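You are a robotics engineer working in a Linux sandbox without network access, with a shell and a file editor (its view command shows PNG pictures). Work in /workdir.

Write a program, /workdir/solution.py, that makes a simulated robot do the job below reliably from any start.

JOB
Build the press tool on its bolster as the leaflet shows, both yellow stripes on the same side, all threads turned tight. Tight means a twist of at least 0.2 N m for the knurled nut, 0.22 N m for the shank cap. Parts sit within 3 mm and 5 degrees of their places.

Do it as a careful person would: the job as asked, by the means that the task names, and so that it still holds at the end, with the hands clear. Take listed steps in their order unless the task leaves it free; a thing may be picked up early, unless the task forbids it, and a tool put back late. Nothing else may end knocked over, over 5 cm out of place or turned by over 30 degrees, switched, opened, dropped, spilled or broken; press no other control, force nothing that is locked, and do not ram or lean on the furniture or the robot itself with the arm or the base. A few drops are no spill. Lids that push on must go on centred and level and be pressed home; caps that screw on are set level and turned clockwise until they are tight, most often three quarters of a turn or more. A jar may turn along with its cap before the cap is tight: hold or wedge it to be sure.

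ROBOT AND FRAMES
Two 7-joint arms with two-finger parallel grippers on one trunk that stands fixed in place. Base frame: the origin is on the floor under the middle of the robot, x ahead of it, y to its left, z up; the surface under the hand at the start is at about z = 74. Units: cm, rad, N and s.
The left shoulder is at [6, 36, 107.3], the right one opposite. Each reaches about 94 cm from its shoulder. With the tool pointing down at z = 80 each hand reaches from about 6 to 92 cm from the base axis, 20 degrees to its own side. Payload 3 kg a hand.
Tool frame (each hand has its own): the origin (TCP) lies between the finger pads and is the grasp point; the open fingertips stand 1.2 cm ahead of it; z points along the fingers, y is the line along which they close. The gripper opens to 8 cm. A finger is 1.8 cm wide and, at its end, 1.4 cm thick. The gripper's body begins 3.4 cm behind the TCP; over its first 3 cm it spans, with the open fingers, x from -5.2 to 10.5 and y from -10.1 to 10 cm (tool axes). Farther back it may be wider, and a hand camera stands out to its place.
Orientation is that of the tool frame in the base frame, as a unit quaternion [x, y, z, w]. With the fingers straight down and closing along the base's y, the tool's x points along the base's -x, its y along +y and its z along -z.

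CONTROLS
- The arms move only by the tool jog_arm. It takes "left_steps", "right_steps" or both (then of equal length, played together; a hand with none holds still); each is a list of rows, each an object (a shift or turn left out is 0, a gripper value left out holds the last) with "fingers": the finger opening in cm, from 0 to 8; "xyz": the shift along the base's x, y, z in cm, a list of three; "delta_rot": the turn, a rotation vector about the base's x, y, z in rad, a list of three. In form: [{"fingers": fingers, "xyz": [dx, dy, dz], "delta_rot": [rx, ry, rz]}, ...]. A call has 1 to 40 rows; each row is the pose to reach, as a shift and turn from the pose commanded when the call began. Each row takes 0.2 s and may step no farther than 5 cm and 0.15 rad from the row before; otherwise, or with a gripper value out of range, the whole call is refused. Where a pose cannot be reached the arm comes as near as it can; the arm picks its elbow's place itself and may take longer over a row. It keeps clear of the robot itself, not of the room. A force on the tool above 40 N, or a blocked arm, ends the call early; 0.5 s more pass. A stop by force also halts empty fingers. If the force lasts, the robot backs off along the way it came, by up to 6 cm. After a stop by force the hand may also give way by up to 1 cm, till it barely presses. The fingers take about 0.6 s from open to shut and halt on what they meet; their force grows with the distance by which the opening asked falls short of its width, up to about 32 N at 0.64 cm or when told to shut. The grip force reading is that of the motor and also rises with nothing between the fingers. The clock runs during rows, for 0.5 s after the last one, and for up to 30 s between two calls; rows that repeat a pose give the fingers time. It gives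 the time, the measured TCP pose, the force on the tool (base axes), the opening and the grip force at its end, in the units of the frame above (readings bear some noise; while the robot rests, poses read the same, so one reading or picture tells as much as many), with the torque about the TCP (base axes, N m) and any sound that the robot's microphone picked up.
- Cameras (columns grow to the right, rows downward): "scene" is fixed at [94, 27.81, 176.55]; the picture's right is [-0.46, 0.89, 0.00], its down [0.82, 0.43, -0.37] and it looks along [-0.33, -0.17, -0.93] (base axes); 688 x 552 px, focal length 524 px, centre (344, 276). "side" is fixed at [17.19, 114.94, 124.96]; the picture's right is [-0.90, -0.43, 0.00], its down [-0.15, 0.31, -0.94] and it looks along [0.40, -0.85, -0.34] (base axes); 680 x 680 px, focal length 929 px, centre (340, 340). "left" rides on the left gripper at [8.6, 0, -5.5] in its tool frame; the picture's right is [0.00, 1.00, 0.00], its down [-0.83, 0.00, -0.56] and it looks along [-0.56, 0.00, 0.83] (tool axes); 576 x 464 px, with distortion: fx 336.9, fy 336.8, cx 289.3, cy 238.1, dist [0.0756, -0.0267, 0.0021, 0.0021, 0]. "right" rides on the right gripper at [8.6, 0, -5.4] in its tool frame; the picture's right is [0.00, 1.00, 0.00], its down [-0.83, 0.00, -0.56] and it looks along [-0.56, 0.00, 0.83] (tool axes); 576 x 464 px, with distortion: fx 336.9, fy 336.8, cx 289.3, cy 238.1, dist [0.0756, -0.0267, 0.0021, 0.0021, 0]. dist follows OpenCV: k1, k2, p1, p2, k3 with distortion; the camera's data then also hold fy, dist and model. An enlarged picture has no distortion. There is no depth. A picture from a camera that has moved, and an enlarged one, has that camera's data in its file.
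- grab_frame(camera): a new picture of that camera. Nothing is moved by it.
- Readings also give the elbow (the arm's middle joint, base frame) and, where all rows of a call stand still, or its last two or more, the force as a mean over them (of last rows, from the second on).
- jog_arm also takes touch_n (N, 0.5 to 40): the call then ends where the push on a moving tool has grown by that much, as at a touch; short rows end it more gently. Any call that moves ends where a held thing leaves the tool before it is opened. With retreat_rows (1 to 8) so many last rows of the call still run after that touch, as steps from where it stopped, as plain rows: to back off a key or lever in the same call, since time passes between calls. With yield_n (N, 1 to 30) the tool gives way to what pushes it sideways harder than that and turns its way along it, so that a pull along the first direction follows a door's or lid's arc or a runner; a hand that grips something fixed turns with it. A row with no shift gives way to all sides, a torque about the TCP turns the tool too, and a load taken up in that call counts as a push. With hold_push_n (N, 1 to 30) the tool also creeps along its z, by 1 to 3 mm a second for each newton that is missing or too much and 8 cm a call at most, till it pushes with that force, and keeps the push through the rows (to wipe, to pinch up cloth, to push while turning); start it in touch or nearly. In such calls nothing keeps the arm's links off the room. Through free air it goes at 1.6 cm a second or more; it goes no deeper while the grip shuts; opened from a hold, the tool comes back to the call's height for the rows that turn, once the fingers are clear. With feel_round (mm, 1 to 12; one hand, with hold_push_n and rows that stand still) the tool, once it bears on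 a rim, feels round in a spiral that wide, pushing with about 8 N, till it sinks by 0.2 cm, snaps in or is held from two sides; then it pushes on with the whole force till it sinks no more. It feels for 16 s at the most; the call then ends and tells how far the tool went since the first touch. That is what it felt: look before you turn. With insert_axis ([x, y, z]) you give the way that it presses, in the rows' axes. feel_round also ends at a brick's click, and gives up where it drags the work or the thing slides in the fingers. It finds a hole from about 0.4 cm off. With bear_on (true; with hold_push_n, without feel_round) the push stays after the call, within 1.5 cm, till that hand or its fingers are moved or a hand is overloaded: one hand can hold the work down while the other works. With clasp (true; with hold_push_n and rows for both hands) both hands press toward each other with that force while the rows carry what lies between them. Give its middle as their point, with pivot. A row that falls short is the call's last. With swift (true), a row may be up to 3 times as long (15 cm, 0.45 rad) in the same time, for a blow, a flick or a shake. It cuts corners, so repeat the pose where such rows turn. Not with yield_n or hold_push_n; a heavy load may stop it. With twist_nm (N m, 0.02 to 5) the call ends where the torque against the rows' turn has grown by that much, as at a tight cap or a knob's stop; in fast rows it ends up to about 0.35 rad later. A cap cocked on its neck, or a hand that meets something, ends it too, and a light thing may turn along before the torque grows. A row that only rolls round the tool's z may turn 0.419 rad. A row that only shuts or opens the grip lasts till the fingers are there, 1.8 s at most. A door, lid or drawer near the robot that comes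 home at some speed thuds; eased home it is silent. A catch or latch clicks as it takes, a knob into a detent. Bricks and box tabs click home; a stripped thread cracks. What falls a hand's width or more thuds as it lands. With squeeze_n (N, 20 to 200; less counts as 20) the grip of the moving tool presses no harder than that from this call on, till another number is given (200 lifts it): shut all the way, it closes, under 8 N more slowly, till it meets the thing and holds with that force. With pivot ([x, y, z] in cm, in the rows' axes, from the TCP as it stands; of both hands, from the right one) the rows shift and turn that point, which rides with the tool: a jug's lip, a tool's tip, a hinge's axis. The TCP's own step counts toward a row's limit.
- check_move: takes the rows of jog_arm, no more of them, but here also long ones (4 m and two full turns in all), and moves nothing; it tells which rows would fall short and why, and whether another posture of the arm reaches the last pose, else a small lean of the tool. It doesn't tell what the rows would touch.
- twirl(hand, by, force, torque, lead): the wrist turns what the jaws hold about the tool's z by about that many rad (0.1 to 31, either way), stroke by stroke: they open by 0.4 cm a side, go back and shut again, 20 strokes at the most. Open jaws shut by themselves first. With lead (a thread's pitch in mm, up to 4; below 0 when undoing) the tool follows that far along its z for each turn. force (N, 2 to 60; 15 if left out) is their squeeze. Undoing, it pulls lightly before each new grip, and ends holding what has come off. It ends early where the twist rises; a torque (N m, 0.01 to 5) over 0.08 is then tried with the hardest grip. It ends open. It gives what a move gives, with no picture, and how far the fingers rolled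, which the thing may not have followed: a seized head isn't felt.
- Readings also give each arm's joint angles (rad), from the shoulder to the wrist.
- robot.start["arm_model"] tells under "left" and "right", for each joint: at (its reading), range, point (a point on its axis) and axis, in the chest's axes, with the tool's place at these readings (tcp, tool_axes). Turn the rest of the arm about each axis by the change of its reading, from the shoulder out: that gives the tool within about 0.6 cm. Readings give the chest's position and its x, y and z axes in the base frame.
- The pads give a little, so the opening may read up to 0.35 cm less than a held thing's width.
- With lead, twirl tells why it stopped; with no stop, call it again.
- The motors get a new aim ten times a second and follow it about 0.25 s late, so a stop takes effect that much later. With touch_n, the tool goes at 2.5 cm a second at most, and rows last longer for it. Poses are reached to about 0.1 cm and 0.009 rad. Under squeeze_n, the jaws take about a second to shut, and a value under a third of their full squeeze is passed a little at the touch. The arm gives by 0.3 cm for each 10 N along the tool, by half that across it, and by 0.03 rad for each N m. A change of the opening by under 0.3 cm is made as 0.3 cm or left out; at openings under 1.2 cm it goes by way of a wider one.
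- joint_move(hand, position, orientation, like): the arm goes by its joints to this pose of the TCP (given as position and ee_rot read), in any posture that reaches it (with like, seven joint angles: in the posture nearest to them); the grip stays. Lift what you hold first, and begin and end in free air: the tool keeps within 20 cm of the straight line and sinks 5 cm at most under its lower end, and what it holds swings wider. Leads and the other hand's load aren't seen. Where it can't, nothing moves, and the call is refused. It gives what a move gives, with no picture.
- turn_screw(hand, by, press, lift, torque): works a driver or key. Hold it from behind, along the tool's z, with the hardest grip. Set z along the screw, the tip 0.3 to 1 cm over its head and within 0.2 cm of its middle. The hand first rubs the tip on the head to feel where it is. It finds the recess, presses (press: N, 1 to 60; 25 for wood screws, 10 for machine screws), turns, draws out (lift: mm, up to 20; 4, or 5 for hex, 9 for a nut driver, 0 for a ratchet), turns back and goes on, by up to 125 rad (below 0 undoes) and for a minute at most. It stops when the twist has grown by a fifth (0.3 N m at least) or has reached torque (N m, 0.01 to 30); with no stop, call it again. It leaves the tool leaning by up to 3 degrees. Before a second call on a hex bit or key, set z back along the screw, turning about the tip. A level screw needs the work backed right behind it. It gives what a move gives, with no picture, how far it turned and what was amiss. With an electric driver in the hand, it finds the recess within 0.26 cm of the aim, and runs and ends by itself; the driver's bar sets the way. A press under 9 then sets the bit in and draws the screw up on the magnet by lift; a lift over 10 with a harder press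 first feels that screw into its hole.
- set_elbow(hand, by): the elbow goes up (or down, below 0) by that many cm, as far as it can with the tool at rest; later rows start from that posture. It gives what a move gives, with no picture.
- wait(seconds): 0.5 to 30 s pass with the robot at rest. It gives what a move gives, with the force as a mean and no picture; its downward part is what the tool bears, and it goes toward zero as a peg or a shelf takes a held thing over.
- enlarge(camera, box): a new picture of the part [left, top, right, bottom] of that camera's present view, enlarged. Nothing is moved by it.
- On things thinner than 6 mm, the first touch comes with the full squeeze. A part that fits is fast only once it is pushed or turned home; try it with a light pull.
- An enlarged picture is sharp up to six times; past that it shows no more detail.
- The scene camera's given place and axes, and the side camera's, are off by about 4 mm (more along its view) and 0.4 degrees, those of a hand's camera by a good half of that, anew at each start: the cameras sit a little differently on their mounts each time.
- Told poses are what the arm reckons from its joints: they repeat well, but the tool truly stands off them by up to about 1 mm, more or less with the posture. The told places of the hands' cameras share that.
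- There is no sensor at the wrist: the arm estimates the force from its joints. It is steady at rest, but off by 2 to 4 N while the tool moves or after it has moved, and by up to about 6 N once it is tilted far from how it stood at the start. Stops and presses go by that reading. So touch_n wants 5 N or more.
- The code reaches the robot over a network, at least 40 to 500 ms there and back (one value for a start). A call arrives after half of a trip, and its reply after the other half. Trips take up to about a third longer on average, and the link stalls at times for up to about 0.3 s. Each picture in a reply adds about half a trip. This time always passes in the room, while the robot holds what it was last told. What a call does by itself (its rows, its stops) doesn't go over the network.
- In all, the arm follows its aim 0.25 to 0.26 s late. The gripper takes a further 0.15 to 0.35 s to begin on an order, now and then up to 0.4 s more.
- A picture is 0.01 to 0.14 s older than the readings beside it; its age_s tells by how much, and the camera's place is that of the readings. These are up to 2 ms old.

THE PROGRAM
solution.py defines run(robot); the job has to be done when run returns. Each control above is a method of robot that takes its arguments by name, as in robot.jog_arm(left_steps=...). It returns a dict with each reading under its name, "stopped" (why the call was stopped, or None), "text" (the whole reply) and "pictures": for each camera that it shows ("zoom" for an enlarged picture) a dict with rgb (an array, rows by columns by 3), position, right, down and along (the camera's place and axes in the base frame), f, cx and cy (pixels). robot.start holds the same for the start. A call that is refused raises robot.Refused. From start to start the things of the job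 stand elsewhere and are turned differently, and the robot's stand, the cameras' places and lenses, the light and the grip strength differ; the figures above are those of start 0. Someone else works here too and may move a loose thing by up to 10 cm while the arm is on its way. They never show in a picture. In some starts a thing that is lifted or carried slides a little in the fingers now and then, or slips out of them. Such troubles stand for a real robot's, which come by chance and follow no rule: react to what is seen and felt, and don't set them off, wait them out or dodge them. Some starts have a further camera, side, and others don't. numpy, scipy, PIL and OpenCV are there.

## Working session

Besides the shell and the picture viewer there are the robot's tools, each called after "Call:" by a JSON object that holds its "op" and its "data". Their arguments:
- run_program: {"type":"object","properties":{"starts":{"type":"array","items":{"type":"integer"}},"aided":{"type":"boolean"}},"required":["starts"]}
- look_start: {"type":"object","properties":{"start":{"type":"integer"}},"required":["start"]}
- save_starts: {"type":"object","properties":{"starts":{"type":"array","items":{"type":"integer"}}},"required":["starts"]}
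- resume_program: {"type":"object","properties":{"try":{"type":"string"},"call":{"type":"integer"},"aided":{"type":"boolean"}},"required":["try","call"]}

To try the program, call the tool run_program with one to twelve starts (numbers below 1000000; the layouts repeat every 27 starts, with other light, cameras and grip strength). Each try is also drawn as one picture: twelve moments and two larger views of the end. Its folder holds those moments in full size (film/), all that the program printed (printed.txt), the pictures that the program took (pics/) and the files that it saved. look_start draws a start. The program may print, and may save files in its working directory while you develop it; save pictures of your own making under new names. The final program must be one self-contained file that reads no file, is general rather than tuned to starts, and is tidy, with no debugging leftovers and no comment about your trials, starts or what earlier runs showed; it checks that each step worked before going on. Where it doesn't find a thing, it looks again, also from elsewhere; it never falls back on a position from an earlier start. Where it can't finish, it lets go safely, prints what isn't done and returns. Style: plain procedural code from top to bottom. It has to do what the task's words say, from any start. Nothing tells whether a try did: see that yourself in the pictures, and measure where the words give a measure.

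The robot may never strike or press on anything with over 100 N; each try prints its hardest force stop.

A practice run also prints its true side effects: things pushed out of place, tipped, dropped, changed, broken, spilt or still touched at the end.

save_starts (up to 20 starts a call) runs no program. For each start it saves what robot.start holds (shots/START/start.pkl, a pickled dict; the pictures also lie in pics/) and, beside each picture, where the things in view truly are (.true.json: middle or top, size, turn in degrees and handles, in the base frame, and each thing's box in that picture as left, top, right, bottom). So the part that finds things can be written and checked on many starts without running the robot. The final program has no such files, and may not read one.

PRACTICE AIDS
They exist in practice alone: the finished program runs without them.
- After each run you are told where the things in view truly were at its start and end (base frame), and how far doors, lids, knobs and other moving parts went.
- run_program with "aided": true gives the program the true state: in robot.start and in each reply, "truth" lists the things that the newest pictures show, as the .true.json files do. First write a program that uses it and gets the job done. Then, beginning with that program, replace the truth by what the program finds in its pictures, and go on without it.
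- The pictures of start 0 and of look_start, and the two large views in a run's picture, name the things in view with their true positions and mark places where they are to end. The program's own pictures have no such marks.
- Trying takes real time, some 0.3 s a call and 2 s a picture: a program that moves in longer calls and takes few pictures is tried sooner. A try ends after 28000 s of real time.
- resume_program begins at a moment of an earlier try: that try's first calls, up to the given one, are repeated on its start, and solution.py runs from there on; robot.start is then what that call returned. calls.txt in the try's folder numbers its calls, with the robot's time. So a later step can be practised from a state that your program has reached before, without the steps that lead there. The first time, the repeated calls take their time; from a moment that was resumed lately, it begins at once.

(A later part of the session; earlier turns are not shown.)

Call:
{"op": "run_program", "data": {"starts": [109,110,114,115,117,118,120,121,127,122,116,126]}}

```text
start 109: the program ran to its end; ended at 1237 s after 794 calls; force stops 0; side effects: none; picture: runs/042_start109/film.png
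truly, at the start (base frame, cm): die set bolster middle [71.2, -4.8, 77.5], turned -93.0 degrees; guide pillar middle [79.0, 30.5, 80.5], turned -90.0 degrees; dowel pin middle [79.0, 21.7, 77.1], turned -90.0 degrees; strip guide middle [83.9, 2.7, 74.4], turned 159.0 degrees; urethane spring middle [60.7, 5.0, 76.5], turned 127.0 degrees; guide pillar middle [79.0, 26.0, 80.5], turned -90.0 degrees; dowel pin middle [79.0, 18.1, 77.1], turned -90.0 degrees; strip guide middle [85.5, 17.8, 74.4], turned 161.0 degrees; urethane spring middle [82.1, -20.8, 76.5], turned -43.0 degrees; die plate middle [64.3, 15.6, 74.7], turned -36.0 degrees; stripper plate middle [52.2, -20.3, 74.5], turned -142.0 degrees; punch plate middle [77.7, -36.2, 75.4], turned 107.0 degrees; small die button middle [55.4, -7.9, 74.7], turned 88.0 degrees; thin punch middle [79.0, 14.5, 78.7], turned -90.0 degrees; large die button middle [68.2, 24.1, 74.7], turned -66.0 degrees; thick punch middle [79.0, 10.5, 78.7], turned -90.0 degrees
truly, at the end (base frame, cm): die set bolster middle [71.1, -5.0, 77.5], turned -93.0 degrees; guide pillar middle [71.4, 1.8, 80.5], turned -112.0 degrees; dowel pin middle [69.7, -2.2, 77.1], turned -31.0 degrees; strip guide middle [71.3, -2.2, 78.2], turned -93.0 degrees; urethane spring middle [71.4, 1.9, 80.3], turned 125.0 degrees; guide pillar middle [70.8, -11.8, 80.5], turned -83.0 degrees; dowel pin middle [69.4, -7.6, 77.1], turned -43.0 degrees; strip guide middle [71.0, -7.7, 78.2], turned -93.0 degrees; urethane spring middle [70.8, -11.8, 80.3], turned -36.0 degrees; die plate middle [71.1, -5.0, 77.1], turned -93.0 degrees; stripper plate middle [71.1, -5.0, 79.1], turned -93.0 degrees; punch plate middle [71.1, -5.0, 84.2], turned -92.0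 degrees; small die button middle [69.9, -4.9, 77.1], turned 84.0 degrees; thin punch middle [69.9, -4.9, 82.7], turned -34.0 degrees; large die button middle [72.0, -5.0, 77.1], turned -109.0 degrees; thick punch middle [72.0, -5.0, 82.7], turned -92.0 degrees
Trouble at the nut: the nut is not where it was
The press tool is built.

start 110: the program ran to its end; ended at 1397 s after 930 calls; force stops 0; side effects: none; picture: runs/042_start110/film.png
truly, at the start (base frame, cm): die set bolster middle [54.3, 0.5, 77.5], turned 122.0 degrees; guide pillar middle [81.6, 32.4, 80.5], turned -88.0 degrees; dowel pin middle [81.9, 23.6, 77.1], turned -88.0 degrees; strip guide middle [67.2, 7.4, 74.4], turned 26.0 degrees; urethane spring middle [80.4, 0.7, 76.5], turned 62.0 degrees; guide pillar middle [81.8, 27.9, 80.5], turned -88.0 degrees; dowel pin middle [82.1, 20.0, 77.1], turned -88.0 degrees; strip guide middle [72.7, 37.7, 74.4], turned 33.0 degrees; urethane spring middle [50.2, -24.7, 76.5], turned -44.0 degrees; die plate middle [69.1, 16.7, 74.7], turned 109.0 degrees; stripper plate middle [59.1, -21.6, 74.5], turned 65.0 degrees; punch plate middle [78.1, -13.2, 75.4], turned -57.0 degrees; small die button middle [64.3, 38.6, 74.7], turned -28.0 degrees; thin punch middle [82.2, 16.5, 78.7], turned -88.0 degrees; large die button middle [81.7, 39.3, 74.7], turned -155.0 degrees; thick punch middle [82.4, 12.5, 78.7], turned -88.0 degrees
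truly, at the end (base frame, cm): die set bolster middle [54.3, 0.4, 77.5], turned 121.0 degrees; guide pillar middle [57.9, -5.3, 80.5], turned -115.0 degrees; dowel pin middle [57.0, -1.0, 77.1], turned -102.0 degrees; strip guide middle [55.7, -1.9, 78.2], turned 122.0 degrees; urethane spring middle [50.6, 6.2, 80.3], turned 14.0 degrees; guide pillar middle [50.6, 6.2, 80.5], turned -119.0 degrees; dowel pin middle [54.2, 3.6, 77.1], turned 171.0 degrees; strip guide middle [52.9, 2.7, 78.2], turned 122.0 degrees; urethane spring middle [57.9, -5.3, 80.3], turned -31.0 degrees; die plate middle [54.3, 0.4, 77.1], turned 122.0 degrees; stripper plate middle [54.3, 0.4, 79.1], turned 122.0 degrees; punch plate middle [54.3, 0.4, 84.2], turned 123.0 degrees; small die button middle [55.3, 1.1, 77.1], turned -51.0 degrees; thin punch middle [55.3, 1.1, 82.7], turned -180.0 degrees; large die button middle [53.5, 0.0, 77.1], turned -164.0 degrees; thick punch middle [53.5, 0.0, 82.7], turned -129.0 degrees
Trouble at the stripper: stopped in row 4 (right hand): the held thing left the tool; the commanded pose is now the measured one
Trouble at the nut: stopped in row 6 (right hand): the held thing left the tool; the commanded pose is now the measured one
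Trouble at the nut: the nut is not seen on the bolster
Trouble at the nut: no nut is to be seen
The press tool is built.

start 114: the program ran to its end; ended at 1125 s after 685 calls; force stops 0; side effects: none; picture: runs/042_start114/film.png
truly, at the start (base frame, cm): die set bolster middle [67.9, 19.0, 77.5], turned -91.0 degrees; guide pillar middle [80.6, 41.0, 80.5], turned -87.0 degrees; dowel pin middle [81.0, 32.2, 77.1], turned -87.0 degrees; strip guide middle [83.0, 47.5, 74.4], turned 167.0 degrees; urethane spring middle [80.3, 13.8, 76.5], turned 82.0 degrees; guide pillar middle [80.8, 36.5, 80.5], turned -87.0 degrees; dowel pin middle [81.2, 28.6, 77.1], turned -87.0 degrees; strip guide middle [69.5, 58.3, 74.4], turned 25.0 degrees; urethane spring middle [67.8, -24.5, 76.5], turned 59.0 degrees; die plate middle [55.0, 34.5, 74.7], turned -178.0 degrees; stripper plate middle [63.7, -11.7, 74.5], turned -45.0 degrees; punch plate middle [77.2, -6.4, 75.4], turned 122.0 degrees; small die button middle [58.8, 18.4, 74.7], turned 65.0 degrees; thin punch middle [81.4, 25.0, 78.7], turned -87.0 degrees; large die button middle [52.0, 20.0, 74.7], turned 88.0 degrees; thick punch middle [81.6, 21.0, 78.7], turned -87.0 degrees
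truly, at the end (base frame, cm): die set bolster middle [67.9, 19.0, 77.5], turned -91.0 degrees; guide pillar middle [67.9, 12.1, 80.5], turned -120.0 degrees; dowel pin middle [66.3, 16.3, 77.1], turned -48.0 degrees; strip guide middle [67.9, 16.2, 78.2], turned -91.0 degrees; urethane spring middle [67.9, 25.8, 80.3], turned 90.0 degrees; guide pillar middle [67.9, 25.8, 80.5], turned -90.0 degrees; dowel pin middle [66.4, 21.7, 77.1], turned 39.0 degrees; strip guide middle [68.0, 21.6, 78.2], turned -91.0 degrees; urethane spring middle [67.9, 12.1, 80.3], turned 80.0 degrees; die plate middle [67.9, 18.9, 77.1], turned -91.0 degrees; stripper plate middle [67.9, 18.9, 79.1], turned -91.0 degrees; punch plate middle [67.9, 18.9, 84.2], turned -89.0 degrees; small die button middle [66.7, 19.0, 77.1], turned 12.0 degrees; thin punch middle [66.7, 18.9, 82.7], turned -29.0 degrees; large die button middle [68.8, 19.0, 77.1], turned 58.0 degrees; thick punch middle [68.8, 19.0, 82.7], turned -88.0 degrees
The press tool is built.

start 115: the program ran to its end; ended at 1260 s after 791 calls; force stops 1, the hardest at 40 N; side effects: none; picture: runs/042_start115/film.png
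truly, at the start (base frame, cm): die set bolster middle [63.1, 25.4, 77.5], turned 14.0 degrees; guide pillar middle [80.5, 41.3, 80.5], turned -88.0 degrees; dowel pin middle [80.7, 32.5, 77.1], turned -88.0 degrees; strip guide middle [73.1, 38.6, 74.4], turned -164.0 degrees; urethane spring middle [49.7, 0.9, 76.5], turned 20.0 degrees; guide pillar middle [80.6, 36.8, 80.5], turned -88.0 degrees; dowel pin middle [80.8, 28.9, 77.1], turned -88.0 degrees; strip guide middle [54.2, 40.4, 74.4], turned 21.0 degrees; urethane spring middle [71.6, -10.2, 76.5], turned -112.0 degrees; die plate middle [79.1, 51.1, 74.7], turned 131.0 degrees; stripper plate middle [64.7, -38.8, 74.5], turned 57.0 degrees; punch plate middle [68.2, 7.5, 75.4], turned -151.0 degrees; small die button middle [80.5, 11.8, 74.7], turned 103.0 degrees; thin punch middle [80.9, 25.3, 78.7], turned -88.0 degrees; large die button middle [67.9, 45.2, 74.7], turned 153.0 degrees; thick punch middle [81.0, 21.3, 78.7], turned -88.0 degrees
truly, at the end (base frame, cm): die set bolster middle [63.2, 25.4, 77.5], turned 14.0 degrees; guide pillar middle [56.6, 23.6, 80.5], turned -107.0 degrees; dowel pin middle [66.2, 24.5, 77.1], turned -124.0 degrees; strip guide middle [65.8, 26.0, 78.2], turned 14.0 degrees; urethane spring middle [56.5, 23.6, 80.3], turned 45.0 degrees; guide pillar middle [69.7, 27.1, 80.5], turned -94.0 degrees; dowel pin middle [60.9, 23.2, 77.1], turned -36.0 degrees; strip guide middle [60.5, 24.7, 78.2], turned 14.0 degrees; urethane spring middle [69.8, 27.1, 80.3], turned -129.0 degrees; die plate middle [63.2, 25.4, 77.1], turned 14.0 degrees; stripper plate middle [63.1, 25.3, 79.1], turned 14.0 degrees; punch plate middle [63.1, 25.4, 84.2], turned 16.0 degrees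; small die button middle [63.5, 24.2, 77.1], turned -179.0 degrees; thin punch middle [63.4, 24.2, 82.7], turned -105.0 degrees; large die button middle [62.9, 26.2, 77.1], turned -153.0 degrees; thick punch middle [62.9, 26.2, 82.7], turned -88.0 degrees
Trouble at the spring: the spring is not where it was
Trouble at the punch plate: stopped in row 6 (left hand): the held thing left the tool; the commanded pose is now the measured one
Trouble at the punch plate: stopped in row 7 (left hand): the force on the tool passed its limit at 40 N (the readings are from after the stop); the commanded pose is now the measured one
Trouble at the thick punch: stopped in row 5 (left hand): the held thing left the tool; the commanded pose is now the measured one
Trouble at the cap: stopped in row 9 (right hand): the held thing left the tool; the commanded pose is now the measured one
The press tool is built.

start 117: the program ran to its end; ended at 1328 s after 724 calls; force stops 0; side effects: none; picture: runs/042_start117/film.png
truly, at the start (base frame, cm): die set bolster middle [67.7, 10.1, 77.5], turned 54.0 degrees; guide pillar middle [78.2, 50.7, 80.5], turned -100.0 degrees; dowel pin middle [76.7, 42.0, 77.1], turned -100.0 degrees; strip guide middle [64.3, 33.3, 74.4], turned -98.0 degrees; urethane spring middle [67.6, -36.4, 76.5], turned -10.0 degrees; guide pillar middle [77.5, 46.2, 80.5], turned -100.0 degrees; dowel pin middle [76.2, 38.4, 77.1], turned -100.0 degrees; strip guide middle [64.4, 52.5, 74.4], turned 5.0 degrees; urethane spring middle [68.2, -15.8, 76.5], turned 104.0 degrees; die plate middle [56.8, 45.7, 74.7], turned 30.0 degrees; stripper plate middle [50.5, 12.1, 74.5], turned 117.0 degrees; punch plate middle [84.3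, -21.5, 75.4], turned 68.0 degrees; small die button middle [63.9, 38.4, 74.7], turned 152.0 degrees; thin punch middle [75.6, 34.9, 78.7], turned -100.0 degrees; large die button middle [55.4, 20.2, 74.7], turned 48.0 degrees; thick punch middle [74.9, 30.9, 78.7], turned -100.0 degrees
truly, at the end (base frame, cm): die set bolster middle [67.6, 10.0, 77.5], turned 53.0 degrees; guide pillar middle [71.6, 15.5, 80.5], turned -138.0 degrees; dowel pin middle [67.3, 6.9, 77.1], turned -65.0 degrees; strip guide middle [69.2, 12.2, 78.2], turned 54.0 degrees; urethane spring middle [71.7, 15.6, 80.3], turned 13.0 degrees; guide pillar middle [63.6, 4.6, 80.5], turned -126.0 degrees; dowel pin middle [70.6, 11.2, 77.1], turned 153.0 degrees; strip guide middle [66.0, 7.9, 78.2], turned 53.0 degrees; urethane spring middle [63.6, 4.6, 80.3], turned 129.0 degrees; die plate middle [67.7, 10.0, 77.1], turned 53.0 degrees; stripper plate middle [67.7, 10.0, 79.1], turned 53.0 degrees; punch plate middle [67.6, 10.1, 84.2], turned 55.0 degrees; small die button middle [68.6, 9.3, 77.1], turned 65.0 degrees; thin punch middle [68.6, 9.4, 82.7], turned -88.0 degrees; large die button middle [66.9, 10.5, 77.1], turned 11.0 degrees; thick punch middle [66.9, 10.6, 82.7], turned -113.0 degrees
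The press tool is built.

start 118: the program ran to its end; ended at 1346 s after 770 calls; force stops 0; side effects: none; picture: runs/042_start118/film.png
truly, at the start (base frame, cm): die set bolster middle [73.9, 5.4, 77.5], turned 141.0 degrees; guide pillar middle [72.5, 37.9, 80.5], turned -72.0 degrees; dowel pin middle [75.2, 29.6, 77.1], turned -72.0 degrees; strip guide middle [80.7, 49.0, 74.4], turned -101.0 degrees; urethane spring middle [52.7, 9.4, 76.5], turned -23.0 degrees; guide pillar middle [73.9, 33.7, 80.5], turned -72.0 degrees; dowel pin middle [76.3, 26.1, 77.1], turned -72.0 degrees; strip guide middle [63.3, 33.1, 74.4], turned -3.0 degrees; urethane spring middle [51.0, -24.0, 76.5], turned 47.0 degrees; die plate middle [64.0, 21.3, 74.7], turned -103.0 degrees; stripper plate middle [55.6, -34.3, 74.5], turned 151.0 degrees; punch plate middle [67.8, -18.3, 75.4], turned 177.0 degrees; small die button middle [58.2, -3.4, 74.7], turned -129.0 degrees; thin punch middle [77.5, 22.7, 78.7], turned -72.0 degrees; large die button middle [89.6, 32.9, 74.7], turned 171.0 degrees; thick punch middle [78.7, 18.9, 78.7], turned -72.0 degrees
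truly, at the end (base frame, cm): die set bolster middle [73.9, 5.4, 77.5], turned 141.0 degrees; guide pillar middle [79.2, 1.2, 80.5], turned -58.0 degrees; dowel pin middle [77.0, 4.9, 77.1], turned -85.0 degrees; strip guide middle [76.0, 3.7, 78.2], turned 141.0 degrees; urethane spring middle [68.5, 9.6, 80.3], turned -31.0 degrees; guide pillar middle [68.5, 9.6, 80.5], turned -92.0 degrees; dowel pin middle [72.8, 8.3, 77.1], turned -170.0 degrees; strip guide middle [71.8, 7.1, 78.2], turned 141.0 degrees; urethane spring middle [79.2, 1.2, 80.3], turned 119.0 degrees; die plate middle [73.9, 5.4, 77.1], turned 141.0 degrees; stripper plate middle [73.9, 5.4, 79.1], turned 141.0 degrees; punch plate middle [73.9, 5.4, 84.2], turned 143.0 degrees; small die button middle [74.6, 6.3, 77.1], turned -88.0 degrees; thin punch middle [74.6, 6.3, 82.7], turned -146.0 degrees; large die button middle [73.3, 4.7, 77.1], turned 162.0 degrees; thick punch middle [73.3, 4.7, 82.7], turned -78.0 degrees
Trouble at the die plate: the die plate is not where it was
The press tool is built.

start 120: the program ran to its end; ended at 432 s after 316 calls; force stops 0; side effects: none; picture: runs/042_start120/film.png
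truly, at the start (base frame, cm): die set bolster middle [62.3, 0.2, 77.5], turned -137.0 degrees; guide pillar middle [68.9, 32.6, 80.5], turned -56.0 degrees; dowel pin middle [73.8, 25.4, 77.1], turned -56.0 degrees; strip guide middle [76.7, 0.9, 74.4], turned -119.0 degrees; urethane spring middle [87.7, -31.1, 76.5], turned 67.0 degrees; guide pillar middle [71.4, 28.9, 80.5], turned -56.0 degrees; dowel pin middle [75.9, 22.4, 77.1], turned -56.0 degrees; strip guide middle [72.4, 46.6, 74.4], turned -5.0 degrees; urethane spring middle [68.6, -31.5, 76.5], turned 115.0 degrees; die plate middle [57.0, 28.7, 74.7], turned -55.0 degrees; stripper plate middle [54.6, -24.2, 74.5], turned -164.0 degrees; punch plate middle [78.6, -21.0, 75.4], turned 89.0 degrees; small die button middle [62.1, 19.4, 74.7], turned 66.0 degrees; thin punch middle [77.9, 19.4, 78.7], turned -56.0 degrees; large die button middle [61.2, -12.1, 74.7], turned 179.0 degrees; thick punch middle [80.2, 16.1, 78.7], turned -56.0 degrees
truly, at the end (base frame, cm): die set bolster middle [62.3, 0.2, 77.5], turned -137.0 degrees; guide pillar middle [68.9, 32.6, 80.5], turned -56.0 degrees; dowel pin middle [63.2, 3.2, 77.1], turned -75.0 degrees; strip guide middle [76.7, 0.9, 74.4], turned -119.0 degrees; urethane spring middle [87.7, -31.1, 76.5], turned 67.0 degrees; guide pillar middle [71.4, 28.9, 80.5], turned -56.0 degrees; dowel pin middle [59.2, -0.4, 77.1], turned -26.0 degrees; strip guide middle [72.4, 46.6, 74.4], turned -5.0 degrees; urethane spring middle [68.6, -31.5, 76.5], turned 115.0 degrees; die plate middle [62.3, 0.2, 77.1], turned -137.0 degrees; stripper plate middle [54.6, -24.2, 74.5], turned -164.0 degrees; punch plate middle [78.6, -21.0, 75.4], turned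 89.0 degrees; small die button middle [62.1, 19.4, 74.7], turned 66.0 degrees; thin punch middle [77.9, 19.4, 78.7], turned -56.0 degrees; large die button middle [62.9, -0.5, 78.1], turned 153.0 degrees; thick punch middle [80.2, 16.2, 78.7], turned -56.0 degrees
Trouble at the large button: no hand can press on the large button
Trouble at the large button: no hand can press on the large button
Trouble at the large button: no hand can press on the large button
Trouble at the large button: no hand can press on the large button
Trouble at the large button: no hand can press on the large button
Not built in: large button, small button, guide, guide, stripper, nut, nut, pillar, pillar, spring, spring, punch plate, thick punch, thin punch, cap

start 121: the program ran to its end; ended at 1089 s after 719 calls; force stops 0; side effects: none; picture: runs/042_start121/film.png
truly, at the start (base frame, cm): die set bolster middle [60.7, 16.6, 77.5], turned 89.0 degrees; guide pillar middle [81.0, 48.7, 80.5], turned -89.0 degrees; dowel pin middle [81.2, 39.9, 77.1], turned -89.0 degrees; strip guide middle [63.9, 52.2, 74.4], turned 41.0 degrees; urethane spring middle [65.9, -25.4, 76.5], turned -76.0 degrees; guide pillar middle [81.1, 44.2, 80.5], turned -89.0 degrees; dowel pin middle [81.3, 36.3, 77.1], turned -89.0 degrees; strip guide middle [72.3, 54.5, 74.4], turned 94.0 degrees; urethane spring middle [61.5, 4.1, 76.5], turned -14.0 degrees; die plate middle [68.7, 41.0, 74.7], turned -77.0 degrees; stripper plate middle [80.2, -8.5, 74.5], turned 165.0 degrees; punch plate middle [62.1, -14.8, 75.4], turned -26.0 degrees; small die button middle [82.0, 13.3, 74.7], turned -67.0 degrees; thin punch middle [81.4, 32.7, 78.7], turned -89.0 degrees; large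 die button middle [67.2, 31.4, 74.7], turned -151.0 degrees; thick punch middle [81.5, 28.7, 78.7], turned -89.0 degrees
truly, at the end (base frame, cm): die set bolster middle [60.7, 16.6, 77.5], turned 89.0 degrees; guide pillar middle [60.7, 23.4, 80.5], turned -110.0 degrees; dowel pin middle [62.3, 19.3, 77.1], turned 22.0 degrees; strip guide middle [60.7, 19.3, 78.2], turned 89.0 degrees; urethane spring middle [60.6, 9.8, 80.3], turned -46.0 degrees; guide pillar middle [60.6, 9.8, 80.5], turned -110.0 degrees; dowel pin middle [62.2, 13.9, 77.1], turned -140.0 degrees; strip guide middle [60.6, 13.9, 78.2], turned 91.0 degrees; urethane spring middle [60.7, 23.4, 80.3], turned -33.0 degrees; die plate middle [60.7, 16.6, 77.1], turned 89.0 degrees; stripper plate middle [60.7, 16.6, 79.1], turned 89.0 degrees; punch plate middle [60.7, 16.6, 84.2], turned 90.0 degrees; small die button middle [61.8, 16.6, 77.1], turned -129.0 degrees; thin punch middle [61.9, 16.6, 82.7], turned -36.0 degrees; large die button middle [59.8, 16.6, 77.1], turned 170.0 degrees; thick punch middle [59.8, 16.6, 82.7], turned -97.0 degrees
The press tool is built.

start 127: the program ran to its end; ended at 1146 s after 691 calls; force stops 0; side effects: none; picture: runs/042_start127/film.png
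truly, at the start (base frame, cm): die set bolster middle [71.6, 14.4, 77.5], turned -99.0 degrees; guide pillar middle [79.1, 52.7, 80.5], turned -85.0 degrees; dowel pin middle [79.9, 43.9, 77.1], turned -85.0 degrees; strip guide middle [60.8, 55.1, 74.4], turned -154.0 degrees; urethane spring middle [85.0, -22.0, 76.5], turned -100.0 degrees; guide pillar middle [79.5, 48.2, 80.5], turned -85.0 degrees; dowel pin middle [80.3, 40.3, 77.1], turned -85.0 degrees; strip guide middle [51.0, 43.6, 74.4], turned 86.0 degrees; urethane spring middle [60.4, 9.1, 76.5], turned -120.0 degrees; die plate middle [62.7, 38.6, 74.7], turned 156.0 degrees; stripper plate middle [61.3, -11.2, 74.5], turned -29.0 degrees; punch plate middle [78.1, -8.7, 75.4], turned -55.0 degrees; small die button middle [80.7, 13.3, 74.7], turned 150.0 degrees; thin punch middle [80.6, 36.7, 78.7], turned -85.0 degrees; large die button middle [62.6, 30.6, 74.7], turned 96.0 degrees; thick punch middle [80.9, 32.8, 78.7], turned -85.0 degrees
truly, at the end (base frame, cm): die set bolster middle [71.6, 14.4, 77.5], turned -100.0 degrees; guide pillar middle [70.6, 7.7, 80.5], turned -118.0 degrees; dowel pin middle [70.5, 17.3, 77.1], turned 31.0 degrees; strip guide middle [72.1, 17.1, 78.2], turned -99.0 degrees; urethane spring middle [70.6, 7.7, 80.3], turned -29.0 degrees; guide pillar middle [72.7, 21.1, 80.5], turned -108.0 degrees; dowel pin middle [69.6, 12.0, 77.1], turned -169.0 degrees; strip guide middle [71.2, 11.8, 78.2], turned -99.0 degrees; urethane spring middle [72.7, 21.1, 80.3], turned -110.0 degrees; die plate middle [71.6, 14.4, 77.1], turned -100.0 degrees; stripper plate middle [71.6, 14.4, 79.1], turned -100.0 degrees; punch plate middle [71.6, 14.4, 84.2], turned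 -98.0 degrees; small die button middle [70.4, 14.6, 77.1], turned 100.0 degrees; thin punch middle [70.4, 14.6, 82.7], turned -40.0 degrees; large die button middle [72.5, 14.3, 77.1], turned 47.0 degrees; thick punch middle [72.5, 14.3, 82.7], turned -95.0 degrees
The press tool is built.

start 122: the program ran to its end; ended at 1236 s after 784 calls; force stops 0; side effects: none; picture: runs/042_start122/film.png
truly, at the start (base frame, cm): die set bolster middle [75.2, 7.0, 77.5], turned 56.0 degrees; guide pillar middle [84.9, 41.9, 80.5], turned -91.0 degrees; dowel pin middle [84.9, 33.1, 77.1], turned -91.0 degrees; strip guide middle [56.1, 10.1, 74.4], turned -85.0 degrees; urethane spring middle [58.1, -15.6, 76.5], turned -104.0 degrees; guide pillar middle [84.9, 37.4, 80.5], turned -91.0 degrees; dowel pin middle [84.8, 29.5, 77.1], turned -91.0 degrees; strip guide middle [74.6, 39.4, 74.4], turned 3.0 degrees; urethane spring middle [83.1, -17.2, 76.5], turned -115.0 degrees; die plate middle [71.7, 25.5, 74.7], turned -71.0 degrees; stripper plate middle [74.4, -9.0, 74.5], turned -180.0 degrees; punch plate middle [92.4, -25.4, 75.4], turned -174.0 degrees; small die button middle [55.2, 25.6, 74.7], turned 40.0 degrees; thin punch middle [84.8, 25.9, 78.7], turned -91.0 degrees; large die button middle [54.5, 21.2, 74.7], turned -63.0 degrees; thick punch middle [84.7, 21.9, 78.7], turned -91.0 degrees
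truly, at the end (base frame, cm): die set bolster middle [75.2, 7.0, 77.5], turned 56.0 degrees; guide pillar middle [78.9, 12.7, 80.5], turned -115.0 degrees; dowel pin middle [78.1, 8.4, 77.1], turned -13.0 degrees; strip guide middle [73.7, 4.7, 78.2], turned 58.0 degrees; urethane spring middle [71.5, 1.3, 80.3], turned -87.0 degrees; guide pillar middle [71.5, 1.3, 80.5], turned -112.0 degrees; dowel pin middle [75.1, 3.9, 77.1], turned -55.0 degrees; strip guide middle [76.7, 9.3, 78.2], turned 57.0 degrees; urethane spring middle [78.9, 12.7, 80.3], turned -37.0 degrees; die plate middle [75.2, 7.0, 77.1], turned 57.0 degrees; stripper plate middle [75.2, 7.0, 79.1], turned 57.0 degrees; punch plate middle [75.2, 7.0, 84.2], turned 58.0 degrees; small die button middle [76.2, 6.4, 77.1], turned -23.0 degrees; thin punch middle [76.2, 6.4, 82.7], turned -83.0 degrees; large die button middle [74.5, 7.6, 77.1], turned -126.0 degrees; thick punch middle [74.5, 7.5, 82.7], turned -100.0 degrees
The press tool is built.

start 116: the program ran to its end; ended at 722 s after 514 calls; force stops 0; side effects: none; picture: runs/042_start116/film.png
truly, at the start (base frame, cm): die set bolster middle [71.2, -3.3, 77.5], turned -60.0 degrees; guide pillar middle [79.8, 32.7, 80.5], turned -97.0 degrees; dowel pin middle [78.8, 23.9, 77.1], turned -97.0 degrees; strip guide middle [91.8, 25.6, 74.4], turned 133.0 degrees; urethane spring middle [48.7, -15.7, 76.5], turned 75.0 degrees; guide pillar middle [79.3, 28.2, 80.5], turned -97.0 degrees; dowel pin middle [78.3, 20.4, 77.1], turned -97.0 degrees; strip guide middle [57.6, 22.2, 74.4], turned -50.0 degrees; urethane spring middle [63.3, -18.6, 76.5], turned -165.0 degrees; die plate middle [67.4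, 15.9, 74.7], turned -82.0 degrees; stripper plate middle [68.2, -49.3, 74.5], turned 171.0 degrees; punch plate middle [78.7, -35.8, 75.4], turned -91.0 degrees; small die button middle [84.0, 2.5, 74.7], turned 85.0 degrees; thin punch middle [77.9, 16.8, 78.7], turned -97.0 degrees; large die button middle [52.9, 27.6, 74.7], turned -90.0 degrees; thick punch middle [77.4, 12.8, 78.7], turned -97.0 degrees
truly, at the end (base frame, cm): die set bolster middle [71.3, -3.3, 77.5], turned -60.0 degrees; guide pillar middle [79.8, 32.7, 80.5], turned -97.0 degrees; dowel pin middle [68.5, -1.8, 77.1], turned -102.0 degrees; strip guide middle [91.8, 25.6, 74.4], turned 133.0 degrees; urethane spring middle [48.7, -15.7, 76.5], turned 75.0 degrees; guide pillar middle [79.3, 28.2, 80.5], turned -97.0 degrees; dowel pin middle [71.2, -6.5, 77.1], turned 171.0 degrees; strip guide middle [69.9, -1.0, 78.2], turned -59.0 degrees; urethane spring middle [63.3, -18.6, 76.5], turned -165.0 degrees; die plate middle [71.3, -3.4, 77.1], turned -60.0 degrees; stripper plate middle [68.2, -49.3, 74.5], turned 171.0 degrees; punch plate middle [78.7, -35.8, 75.4], turned -91.0 degrees; small die button middle [70.2, -4.0, 77.1], turned 55.0 degrees; thin punch middle [77.9, 16.8, 78.7], turned -97.0 degrees; large die button middle [72.0, -2.9, 77.1], turned -89.0 degrees; thick punch middle [77.4, 12.8, 78.7], turned -97.0 degrees
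Trouble at the guide: the guide is not where it was
Trouble at the guide: the guide lies out of this hand's reach
Trouble at the guide: the guide lies out of this hand's reach
Trouble at the guide: the guide lies out of this hand's reach
Trouble at the guide: the guide lies out of this hand's reach
Trouble at the guide: the guide lies out of this hand's reach
Not built in: guide, stripper, nut, nut, pillar, pillar, spring, spring, punch plate, thick punch, thin punch, cap

start 126: the program ran to its end; ended at 1123 s after 739 calls; force stops 0; side effects: none; picture: runs/042_start126/film.png
truly, at the start (base frame, cm): die set bolster middle [79.7, 10.1, 77.5], turned -91.0 degrees; guide pillar middle [81.2, 44.9, 80.5], turned -108.0 degrees; dowel pin middle [78.6, 36.5, 77.1], turned -108.0 degrees; strip guide middle [67.5, 43.0, 74.4], turned -34.0 degrees; urethane spring middle [75.2, -33.0, 76.5], turned 104.0 degrees; guide pillar middle [79.9, 40.6, 80.5], turned -108.0 degrees; dowel pin middle [77.5, 33.0, 77.1], turned -108.0 degrees; strip guide middle [55.6, 19.9, 74.4], turned 29.0 degrees; urethane spring middle [74.3, -17.5, 76.5], turned -78.0 degrees; die plate middle [59.3, 31.9, 74.7], turned 131.0 degrees; stripper plate middle [72.4, -7.0, 74.5], turned 141.0 degrees; punch plate middle [83.3, -15.1, 75.4], turned -100.0 degrees; small die button middle [88.4, 22.2, 74.7], turned -29.0 degrees; thin punch middle [76.4, 29.6, 78.7], turned -108.0 degrees; large die button middle [62.3, -7.3, 74.7], turned 57.0 degrees; thick punch middle [75.2, 25.8, 78.7], turned -108.0 degrees
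truly, at the end (base frame, cm): die set bolster middle [79.7, 10.0, 77.5], turned -91.0 degrees; guide pillar middle [79.7, 3.2, 80.5], turned -99.0 degrees; dowel pin middle [78.1, 12.8, 77.1], turned 47.0 degrees; strip guide middle [79.7, 12.7, 78.2], turned -91.0 degrees; urethane spring middle [79.7, 3.2, 80.3], turned 83.0 degrees; guide pillar middle [79.7, 16.8, 80.5], turned -107.0 degrees; dowel pin middle [78.0, 7.4, 77.1], turned -41.0 degrees; strip guide middle [79.6, 7.3, 78.2], turned -91.0 degrees; urethane spring middle [79.7, 16.9, 80.3], turned 22.0 degrees; die plate middle [79.7, 10.0, 77.1], turned -91.0 degrees; stripper plate middle [79.7, 10.0, 79.1], turned -91.0 degrees; punch plate middle [79.7, 10.0, 84.2], turned -89.0 degrees; small die button middle [78.4, 10.0, 77.1], turned 41.0 degrees; thin punch middle [78.5, 10.0, 82.7], turned -59.0 degrees; large die button middle [80.5, 10.0, 77.1], turned 77.0 degrees; thick punch middle [80.6, 10.1, 82.7], turned -99.0 degrees
The press tool is built.
```

```bash
cd /workdir; grep -n -B22 "TROUBLE" runs/042_start120/log.txt | head -60 | cut -c1-200; echo; grep -v confirm runs/042_start116/log.txt | grep -n -B6 "TROUBLE" | head -50 | cut -c1-200
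```

```text
128-   push [62.29  0.16 77.93] [ 1.5 -1.2  2.1] short 0.14
129-   push [62.28  0.15 77.8 ] [-1.1 -1.4  1.9] short 0.01
130-   over the seat 0.01
131-[20] sight bolster [  62.36    0.17   74.02 -137.24] d [-0.   -0.    0.01  0.    0.   -0.  ] q 0.85 rt 570
132-[21] seated die plate [  62.35    0.18   76.44 -137.33] d [-0.    0.    0.01 -0.13 -0.13 -0.09] q 0.77 rt 571
133-==== step 3 large button t 266.8 call 184
134-[22] sight large button [ 61.26 -12.13  74.08  -0.  ] d [-0.04  0.04  0.04  0.    0.   -0.  ] q 0.67 rt 582
135-== take large button right tilt 0 cost 0.0 
136-[23] sight large button [ 61.25 -12.16  74.06  -0.  ] d [-0.01 -0.03 -0.01  0.    0.   -0.  ] q 0.68 rt 587
137-gripped large button 0.07 r t 292.7 p [61.31, -12.16, 75.84] F [-1.0, -0.2, 0.3] Tz 0.08 w 2.13 25.5 | 
138-[24] sight bolster [  62.35    0.21   74.03 -137.27] d [-0.01  0.03  0.01  0.    0.   -0.02] q 0.78 rt 601
139-[25] held large button [ 63.06  -0.52  79.84 -26.77] d [ 0.   -0.02  0.01 -0.8  -0.22  0.01] q 0.70 rt 604
140-   line up [-0.085 -0.088 -0.085 -0.088]
141-   line up [ 0.028 -0.006  0.028 -0.006]
142-down r t 305.2 p [63.02, -0.43, 79.47] F [-0.6, 0.4, 1.9] Tz 0.11 w 2.13 25.4 | stopped in row 2 (right hand): TOUCH
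143-   push [63.02 -0.43 79.47] [-0.1  1.1  2.3] short 0.36
144-   push [63.02 -0.43 79.47] [-2.  -0.1  6.5] short 0.36
145-   push [63.02 -0.43 79.46] [-1.1 -0.7  9.5] short 0.35
146-   push [63.02 -0.43 79.46] [-2.6 -1.3 13.1] short 0.35
147-   push [62.94 -0.47 79.33] [-2.3 -1.8 13.9] short 0.22
148-   push [62.89 -0.55 79.04] [-2.  -2.1 12.6] short -0.07
149-   over the seat 0.86
150:!!!! TROUBLE large button no hand can press on the large button t 313.6 call 212
151-   leaflet [98.124  8.352 87.112] 0.93
152-   confirm bolster [62.3  0.2]  ['0.78', '0.54']
153-   confirm punch plate [ 78.7 -21. ]  ['0.82', '0.67']
154-   confirm rack [74.7 24.2]  ['0.68']
155-   confirm stripper [ 54.7 -24.3]  ['0.79', '0.31']
156-   confirm cap [ 66.9 -24.6]  ['0.85']
157-   confirm spring [ 87.9 -31.1]  ['0.96']
158-   confirm spring [ 68.7 -31.5]  ['0.91']
159-   confirm pillar [69.  32.4]  ['0.93']
160-   confirm pillar [71.6 28.7]  ['0.95']
161-   confirm thick punch [80.4 15.9]  ['0.89']
162-   confirm guide [72.3 46.6]  ['0.82', '0.47']
163-   confirm guide [76.7  0.9]  ['0.77', '0.45']
164-   confirm nut [ 67.8 -45.1]  ['0.87']
165-   confirm nut [ 68.  -15.4]  ['0.82']
166-   confirm thin punch [78.1 19.2]  ['0.90']
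167-   confirm small button [62.1 19.4]  ['0.83']
168-[26] sight bolster [  62.43    0.12   74.05 -137.23] d [ 0.07 -0.03  0.02  0.    0.   -0.09] q 0.78 rt 684
169-== survey 17 things, height 74.06
170-==== step 3 large button t 342.4 call 239
171:!!!! TROUBLE large button no hand can press on the large button t 342.4 call 239
172-   leaflet [98.382  8.095 87.07 ] 0.63
173-   confirm bolster [62.4  0.1]  ['0.78', '0.53']
174-   confirm punch plate [ 78.7 -21. ]  ['0.82', '0.68']
175-   confirm rack [74.8 24.1]  ['0.69']
176-   confirm stripper [ 54.7 -24.4]  ['0.80', '0.31']
177-   confirm cap [ 66.9 -24.6]  ['0.84']
178-   confirm spring [ 87.9 -31.2]  ['0.96']
179-   confirm spring [ 68.8 -31.6]  ['0.91']
180-   confirm pillar [69.1 32.3]  ['0.93']
181-   confirm pillar [71.7 28.6]  ['0.95']
182-   confirm thick punch [80.5 15.9]  ['0.88']
183-   confirm guide [72.4 46.6]  ['0.82', '0.48']
184-   confirm guide [76.8  0.9]  ['0.76', '0.44']
185-   confirm nut [ 67.9 -45.1]  ['0.85']
186-   confirm nut [ 68.1 -15.4]  ['0.83']
187-   confirm thin punch [78.2 19.2]  ['0.90']

214-[40] sight bolster [ 71.23  -3.41  73.99 -59.54] d [0.02 0.01 0.01 0.   0.   0.04] q 0.82 rt 978
215-[41] seated small button [ 70.19  -4.02  76.4  -59.54] d [-0.   -0.    0.02 -0.   -0.19  0.  ] q 0.83 rt 979
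216-==== step 5 guide t 463.1 call 340
217-[42] sight guide [ 57.64  22.14  73.99 -49.68] d [-0.13 -0.07  0.02  0.    0.    0.46] q 0.91 rt 984
218-== take guide left tilt 0 cost 0.0 
219-[43] sight guide [ 57.6   21.92  73.99 -47.59] d [-0.04 -0.22  0.    0.    0.    2.09] q 0.03 rt 991
220:!!!! TROUBLE guide the guide is not where it was t 475.8 call 346
--
234-   push [69.86 -1.05 79.16] [-0.1 -0.4  0.6] short -0.03
235-   over the seat -0.03
236-[49] sight bolster [ 71.23  -3.41  73.98 -59.59] d [-0.03  0.   -0.02  0.    0.   -0.08] q 0.83 rt 1097
237-[50] seated guide [ 69.86  -1.08  77.78 -59.48] d [ 0.    0.   -0.   -0.12  0.12  0.11] q 0.91 rt 1099
238-==== step 6 guide t 546.2 call 396
239-[51] sight guide [ 91.83  25.46  73.98 132.79] d [-0.05  0.05 -0.01  0.    0.    0.29] q 0.95 rt 1110
240:!!!! TROUBLE guide the guide lies out of this hand's reach t 555.6 call 399
241-   leaflet [98.299 -6.2   87.138] 0.75
242-[52] sight bolster [ 71.24  -3.38  74.01 -59.61] d [ 0.01 -0.05  0.02  0.    0.    0.31] q 0.75 rt 1150
243-== survey 15 things, height 74.01
244-==== step 6 guide t 579.1 call 423
245-[53] sight guide [ 91.83  25.48  73.98 132.81] d [-0.07  0.11 -0.02  0.    0.    0.32] q 0.94 rt 1164
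246:!!!! TROUBLE guide the guide lies out of this hand's reach t 595.2 call 427
247-   leaflet [98.305 -6.239 87.184] 0.75
248-[54] sight bolster [ 71.21  -3.34  73.99 -59.59] d [-0.03  0.03 -0.02  0.    0.    0.32] q 0.75 rt 1199
249-== survey 15 things, height 74.00
250-==== step 6 guide t 619.5 call 451
251-[55] sight guide [ 91.84  25.47  73.96 132.8 ] d [-0.03  0.06 -0.01  0.    0.    0.31] q 0.94 rt 1213
252:!!!! TROUBLE guide the guide lies out of this hand's reach t 635.2 call 455
253-   leaflet [98.282 -6.21  87.156] 0.75
254-[56] sight bolster [ 71.24  -3.35  73.98 -59.61] d [ 0.02 -0.   -0.01  0.    0.    0.3 ] q 0.75 rt 1251
255-== survey 15 things, height 73.99
256-==== step 6 guide t 659.2 call 479
257-[57] sight guide [ 91.84  25.48  73.95 132.79] d [-0.06  0.07 -0.    0.    0.    0.32] q 0.94 rt 1265
258:!!!! TROUBLE guide the guide lies out of this hand's reach t 674.4 call 483
259-   leaflet [98.307 -6.213 87.145] 0.75
260-[58] sight bolster [ 71.24  -3.35  74.02 -59.62] d [ 0.   -0.    0.04  0.    0.    0.29] q 0.75 rt 1303
261-== survey 15 things, height 74.03
262-==== step 6 guide t 698.5 call 507
263-[59] sight guide [ 91.83  25.47  73.97 132.79] d [-0.06  0.06 -0.02  0.    0.    0.3 ] q 0.94 rt 1316
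264:!!!! TROUBLE guide the guide lies out of this hand's reach t 713.3 call 511
```

```bash
cd /workdir && grep -v "confirm\|line up" runs/042_start110/log.txt | sed -n '/step 8 nut/,/step 10/p' | cut -c1-190 | grep -v "^spin\|   push" | head -90
```

```text
==== step 8 nut t 508.1 call 377
[57] sight nut [ 80.38 -39.77  73.97   0.  ] d [-0.13  0.15  0.06  0.    0.    0.  ] q 0.81 rt 1041
== take nut right tilt 0 cost 0.0 
[58] sight nut [ 80.35 -39.78  74.06   0.  ] d [-0.03 -0.    0.09  0.    0.    0.  ] q 0.71 rt 1048
gripped nut 0.08 r t 529.1 p [80.31, -39.84, 75.54] F [2.5, -1.0, -0.5] Tz 0.11 w 2.43 25.6 | 
!!!! TROUBLE nut stopped in row 6 (right hand): the held thing left the tool; the commanded pose is now the measured one t 531.1 call 388
   leaflet [96.978  4.327 87.079] 0.62
[59] sight bolster [ 54.2    0.5   73.96 121.66] d [-0.03 -0.01 -0.01  0.    0.   -0.1 ] q 0.71 rt 1089
== survey 13 things, height 73.90
==== step 8 nut t 551.6 call 412
[60] sight nut [ 55.59 -32.81  73.97   0.  ] d [0.04 0.19 0.06 0.   0.   0.  ] q 0.82 rt 1097
== take nut right tilt 0 cost 0.0 
[61] sight nut [ 55.54 -32.84  74.07   0.  ] d [-0.05 -0.03  0.1   0.    0.    0.  ] q 0.70 rt 1104
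gripped nut 0.07 r t 571.8 p [55.56, -32.85, 75.62] F [2.5, -0.5, 0.6] Tz -0.09 w 2.43 26.3 | 
[62] sight bolster [ 54.27   0.49  73.96 121.64] d [ 0.07 -0.01  0.    0.    0.   -0.02] q 0.79 rt 1118
[63] held nut [55.15 -2.17 83.03 11.48] d [-0.02 -0.01  0.06 -0.36  0.28 -0.  ] q 0.75 rt 1121
down r t 582.9 p [55.16, -2.18, 81.95] F [4.5, 0.4, -0.1] Tz -0.1 w 2.43 26.2 | stopped in row 4 (right hand): TOUCH
   over the seat 0.80
== tighten nut right tilt 0 stroke 3.0
[64] sight bolster [ 54.25   0.45  73.94 121.5 ] d [-0.03 -0.03 -0.03  0.    0.   -0.14] q 0.77 rt 1170
[65] sight bolster [ 54.27   0.45  73.94 121.31] d [ 0.02 -0.01  0.    0.    0.   -0.19] q 0.77 rt 1707
[66] seated nut [ 55.16  -2.17  79.67 121.31] d [ 0.    0.    0.02 -0.19 -0.07 -0.  ] q 0.81 rt 1708
==== step 9 nut t 714.5 call 491
[67] sight nut [ 83.6  -42.04  73.88  -0.  ] d [-0.13 -0.19 -0.03  0.    0.   -0.  ] q 0.57 rt 1713
== take nut right tilt 0 cost 0.1 
[68] sight nut [ 83.53 -42.07  73.8    0.  ] d [-0.06 -0.03 -0.08  0.    0.    0.  ] q 0.46 rt 1719
gripped nut 0.06 r t 732.7 p [83.53, -42.09, 75.24] F [2.1, 0.2, -1.7] Tz 0.08 w 2.42 25.8 | 
[69] sight bolster [ 54.27   0.42  74.   121.38] d [ 0.   -0.03  0.05  0.    0.    0.07] q 0.79 rt 1735
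[70] held nut [52.4   2.45 82.95 21.11] d [ 0.01 -0.01  0.01 -0.39 -0.46 -0.01] q 0.50 rt 1737
down r t 745.5 p [52.39, 2.38, 82.07] F [1.2, -0.6, -1.9] Tz -0.02 w 2.42 26.3 | stopped in row 4 (right hand): TOUCH
   over the seat 0.45
== tighten nut right tilt 0 stroke 3.0
[71] sight bolster [ 54.27   0.41  73.98 121.27] d [-0.   -0.01 -0.02  0.    0.   -0.1 ] q 0.71 rt 1785
[72] sight bolster [ 54.25   0.43  73.98 121.39] d [-0.02  0.02 -0.    0.    0.    0.12] q 0.73 rt 2213
[73] seated nut [ 52.33   2.42  79.4  121.39] d [ 0.   -0.   -0.28  0.01  0.    0.  ] q 0.41 rt 2214
!!!! TROUBLE nut the nut is not seen on the bolster t 881.4 call 572
   leaflet [97.049  4.342 86.952] 0.69
[74] fallen nut [ 60.31 -21.75  75.14 173.04] d [   0.11   -1.45    1.23 -123.68    7.52  123.68] q 0.33 rt 2248
[75] fallen nut [ 60.24 -25.22  75.14 170.54] d [   0.04   -1.92    1.24 -122.34   10.12  122.34] q 0.37 rt 2250
[76] fallen nut [ 67.62   7.86  75.14 177.9 ] d [   1.42   -1.44    1.23 -126.22    2.31  126.22] q 0.39 rt 2251
[77] sight bolster [ 54.17   0.47  73.96 121.63] d [-0.02 -0.01 -0.02  0.    0.   -0.08] q 0.71 rt 2261
== survey 11 things, height 73.88
==== step 9 nut t 924.8 call 620
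[78] sight bolster [ 54.27   0.4   73.95 121.52] d [ 0.09 -0.07 -0.01  0.    0.   -0.1 ] q 0.77 rt 2296
[79] seated nut [ 52.34   2.38  79.34 121.52] d [-0.    0.   -0.31 -0.04  0.02 -0.  ] q 0.45 rt 2298
!!!! TROUBLE nut no nut is to be seen t 930.4 call 625
   leaflet [97.056  4.349 86.855] 0.71
[80] fallen nut [ 60.23 -19.75  75.12 170.73] d [   0.03    0.65    1.23 -122.45    9.92  122.45] q 0.35 rt 2333
[81] fallen nut [ 60.26 -23.66  75.12 170.07] d [   0.06   -0.36    1.23 -122.09   10.6   122.09] q 0.36 rt 2335
[82] fallen nut [ 67.59   8.41  75.12 178.49] d [   1.39   -0.89    1.23 -126.52    1.67  126.52] q 0.42 rt 2337
[83] sight bolster [ 54.21   0.48  73.94 121.64] d [ 0.04  0.01 -0.01  0.    0.   -0.06] q 0.70 rt 2346
== survey 11 things, height 73.87
==== step 9 nut t 972.7 call 671
[84] sight bolster [ 54.25   0.42  73.96 121.5 ] d [ 0.04 -0.06  0.03  0.    0.   -0.14] q 0.77 rt 2378
[85] seated nut [ 52.33   2.41  79.32 121.5 ] d [-0.    0.   -0.35 -0.03 -0.04  0.  ] q 0.53 rt 2380
== tighten nut right tilt 0 stroke 3.0
[86] sight bolster [ 54.26   0.42  74.   121.4 ] d [ 0.    0.    0.04  0.    0.   -0.1 ] q 0.70 rt 2387
[87] sight bolster [ 54.26   0.43  73.98 121.33] d [ 0.    0.01 -0.02  0.    0.   -0.07] q 0.73 rt 2435
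[88] seated nut [ 52.34   2.42  79.4  121.33] d [ 0.    0.   -0.28 -0.    0.06 -0.  ] q 0.48 rt 2436
==== step 10 pillar t 1001.0 call 695
```

```bash
cd /workdir && grep -v "confirm\|line up" runs/042_start115/log.txt | sed -n '/step 14 punch/,/step 15/p' | cut -c1-190 | grep -v "^spin" | head -60
```

```text
==== step 14 punch plate t 904.5 call 582
[94] sight bolster [63.17 25.4  73.99 14.09] d [-0.03  0.01 -0.06  0.    0.   -0.1 ] q 0.71 rt 2356
[95] sight punch plate [  68.23    7.43   74.04 -150.5 ] d [-0.13 -0.29  0.05  0.    0.   -0.36] q 0.71 rt 2362
== take punch plate left tilt 0 cost 0.1 
[96] sight punch plate [  68.22    7.45   74.04 -150.58] d [-0.    0.02 -0.01  0.    0.   -0.07] q 0.77 rt 2369
gripped punch plate 0.13 l t 928.7 p [68.22, 7.55, 75.47] F [1.3, 1.1, 3.4] Tz 0.01 w 5.19 37.7 | 
!!!! TROUBLE punch plate stopped in row 6 (left hand): the held thing left the tool; the commanded pose is now the measured one t 930.4 call 594
!!!! TROUBLE punch plate stopped in row 7 (left hand): the force on the tool passed its limit at 40 N (the readings are from after the stop); the commanded pose is now the measured one t 935
   leaflet [96.405 17.167 86.833] 0.83
[97] sight bolster [63.18 25.4  73.99 14.02] d [ 0.02  0.01  0.    0.    0.   -0.71] q 0.72 rt 2427
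== survey 7 things, height 74.00
==== step 14 punch plate t 962.8 call 615
[98] sight bolster [63.16 25.4  74.   14.07] d [-0.02  0.    0.01  0.    0.    0.05] q 0.71 rt 2432
[99] sight punch plate [  68.19    7.48   74.06 -150.75] d [-0.17 -0.3   0.06  0.    0.   -0.39] q 0.72 rt 2438
== take punch plate left tilt 0 cost 0.1 
[100] sight punch plate [  68.19    7.51   74.03 -150.79] d [-0.    0.04 -0.03  0.    0.   -0.03] q 0.77 rt 2445
gripped punch plate 0.04 l t 984.1 p [68.2, 7.48, 75.39] F [-0.1, 0.4, 2.6] Tz 0.05 w 5.19 38.1 | stops so far: 1, the hardest at 40 N
[101] held punch plate [63.15 25.4  88.26 14.36] d [ 0.01  0.    0.05  0.2  -0.2   0.09] q 0.73 rt 2477
down l t 999.1 p [63.2, 25.39, 84.19] F [0.4, 1.5, 0.0] Tz 0.09 w 5.19 38.1 | stops so far: 1, the hardest at 40 N
   push [63.2  25.39 84.19] [-1.7  0.6  2.7] short 0.04
   push [63.21 25.4  84.19] [-2.1  0.7  5.2] short 0.04
   push [63.19 25.42 84.19] [0.  0.  8.2] short 0.04
   push [63.19 25.4  84.18] [-0.3  1.4 11.8] short 0.03
   over the seat 0.03
[102] sight bolster [63.18 25.39 74.   13.93] d [ 0.02 -0.01 -0.01  0.    0.   -0.14] q 0.89 rt 2546
[103] seated punch plate [63.18 25.4  82.8  13.91] d [-0.    0.    0.   -0.45  0.01 -0.02] q 0.75 rt 2548
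==== step 15 thick punch t 1005.8 call 640
```

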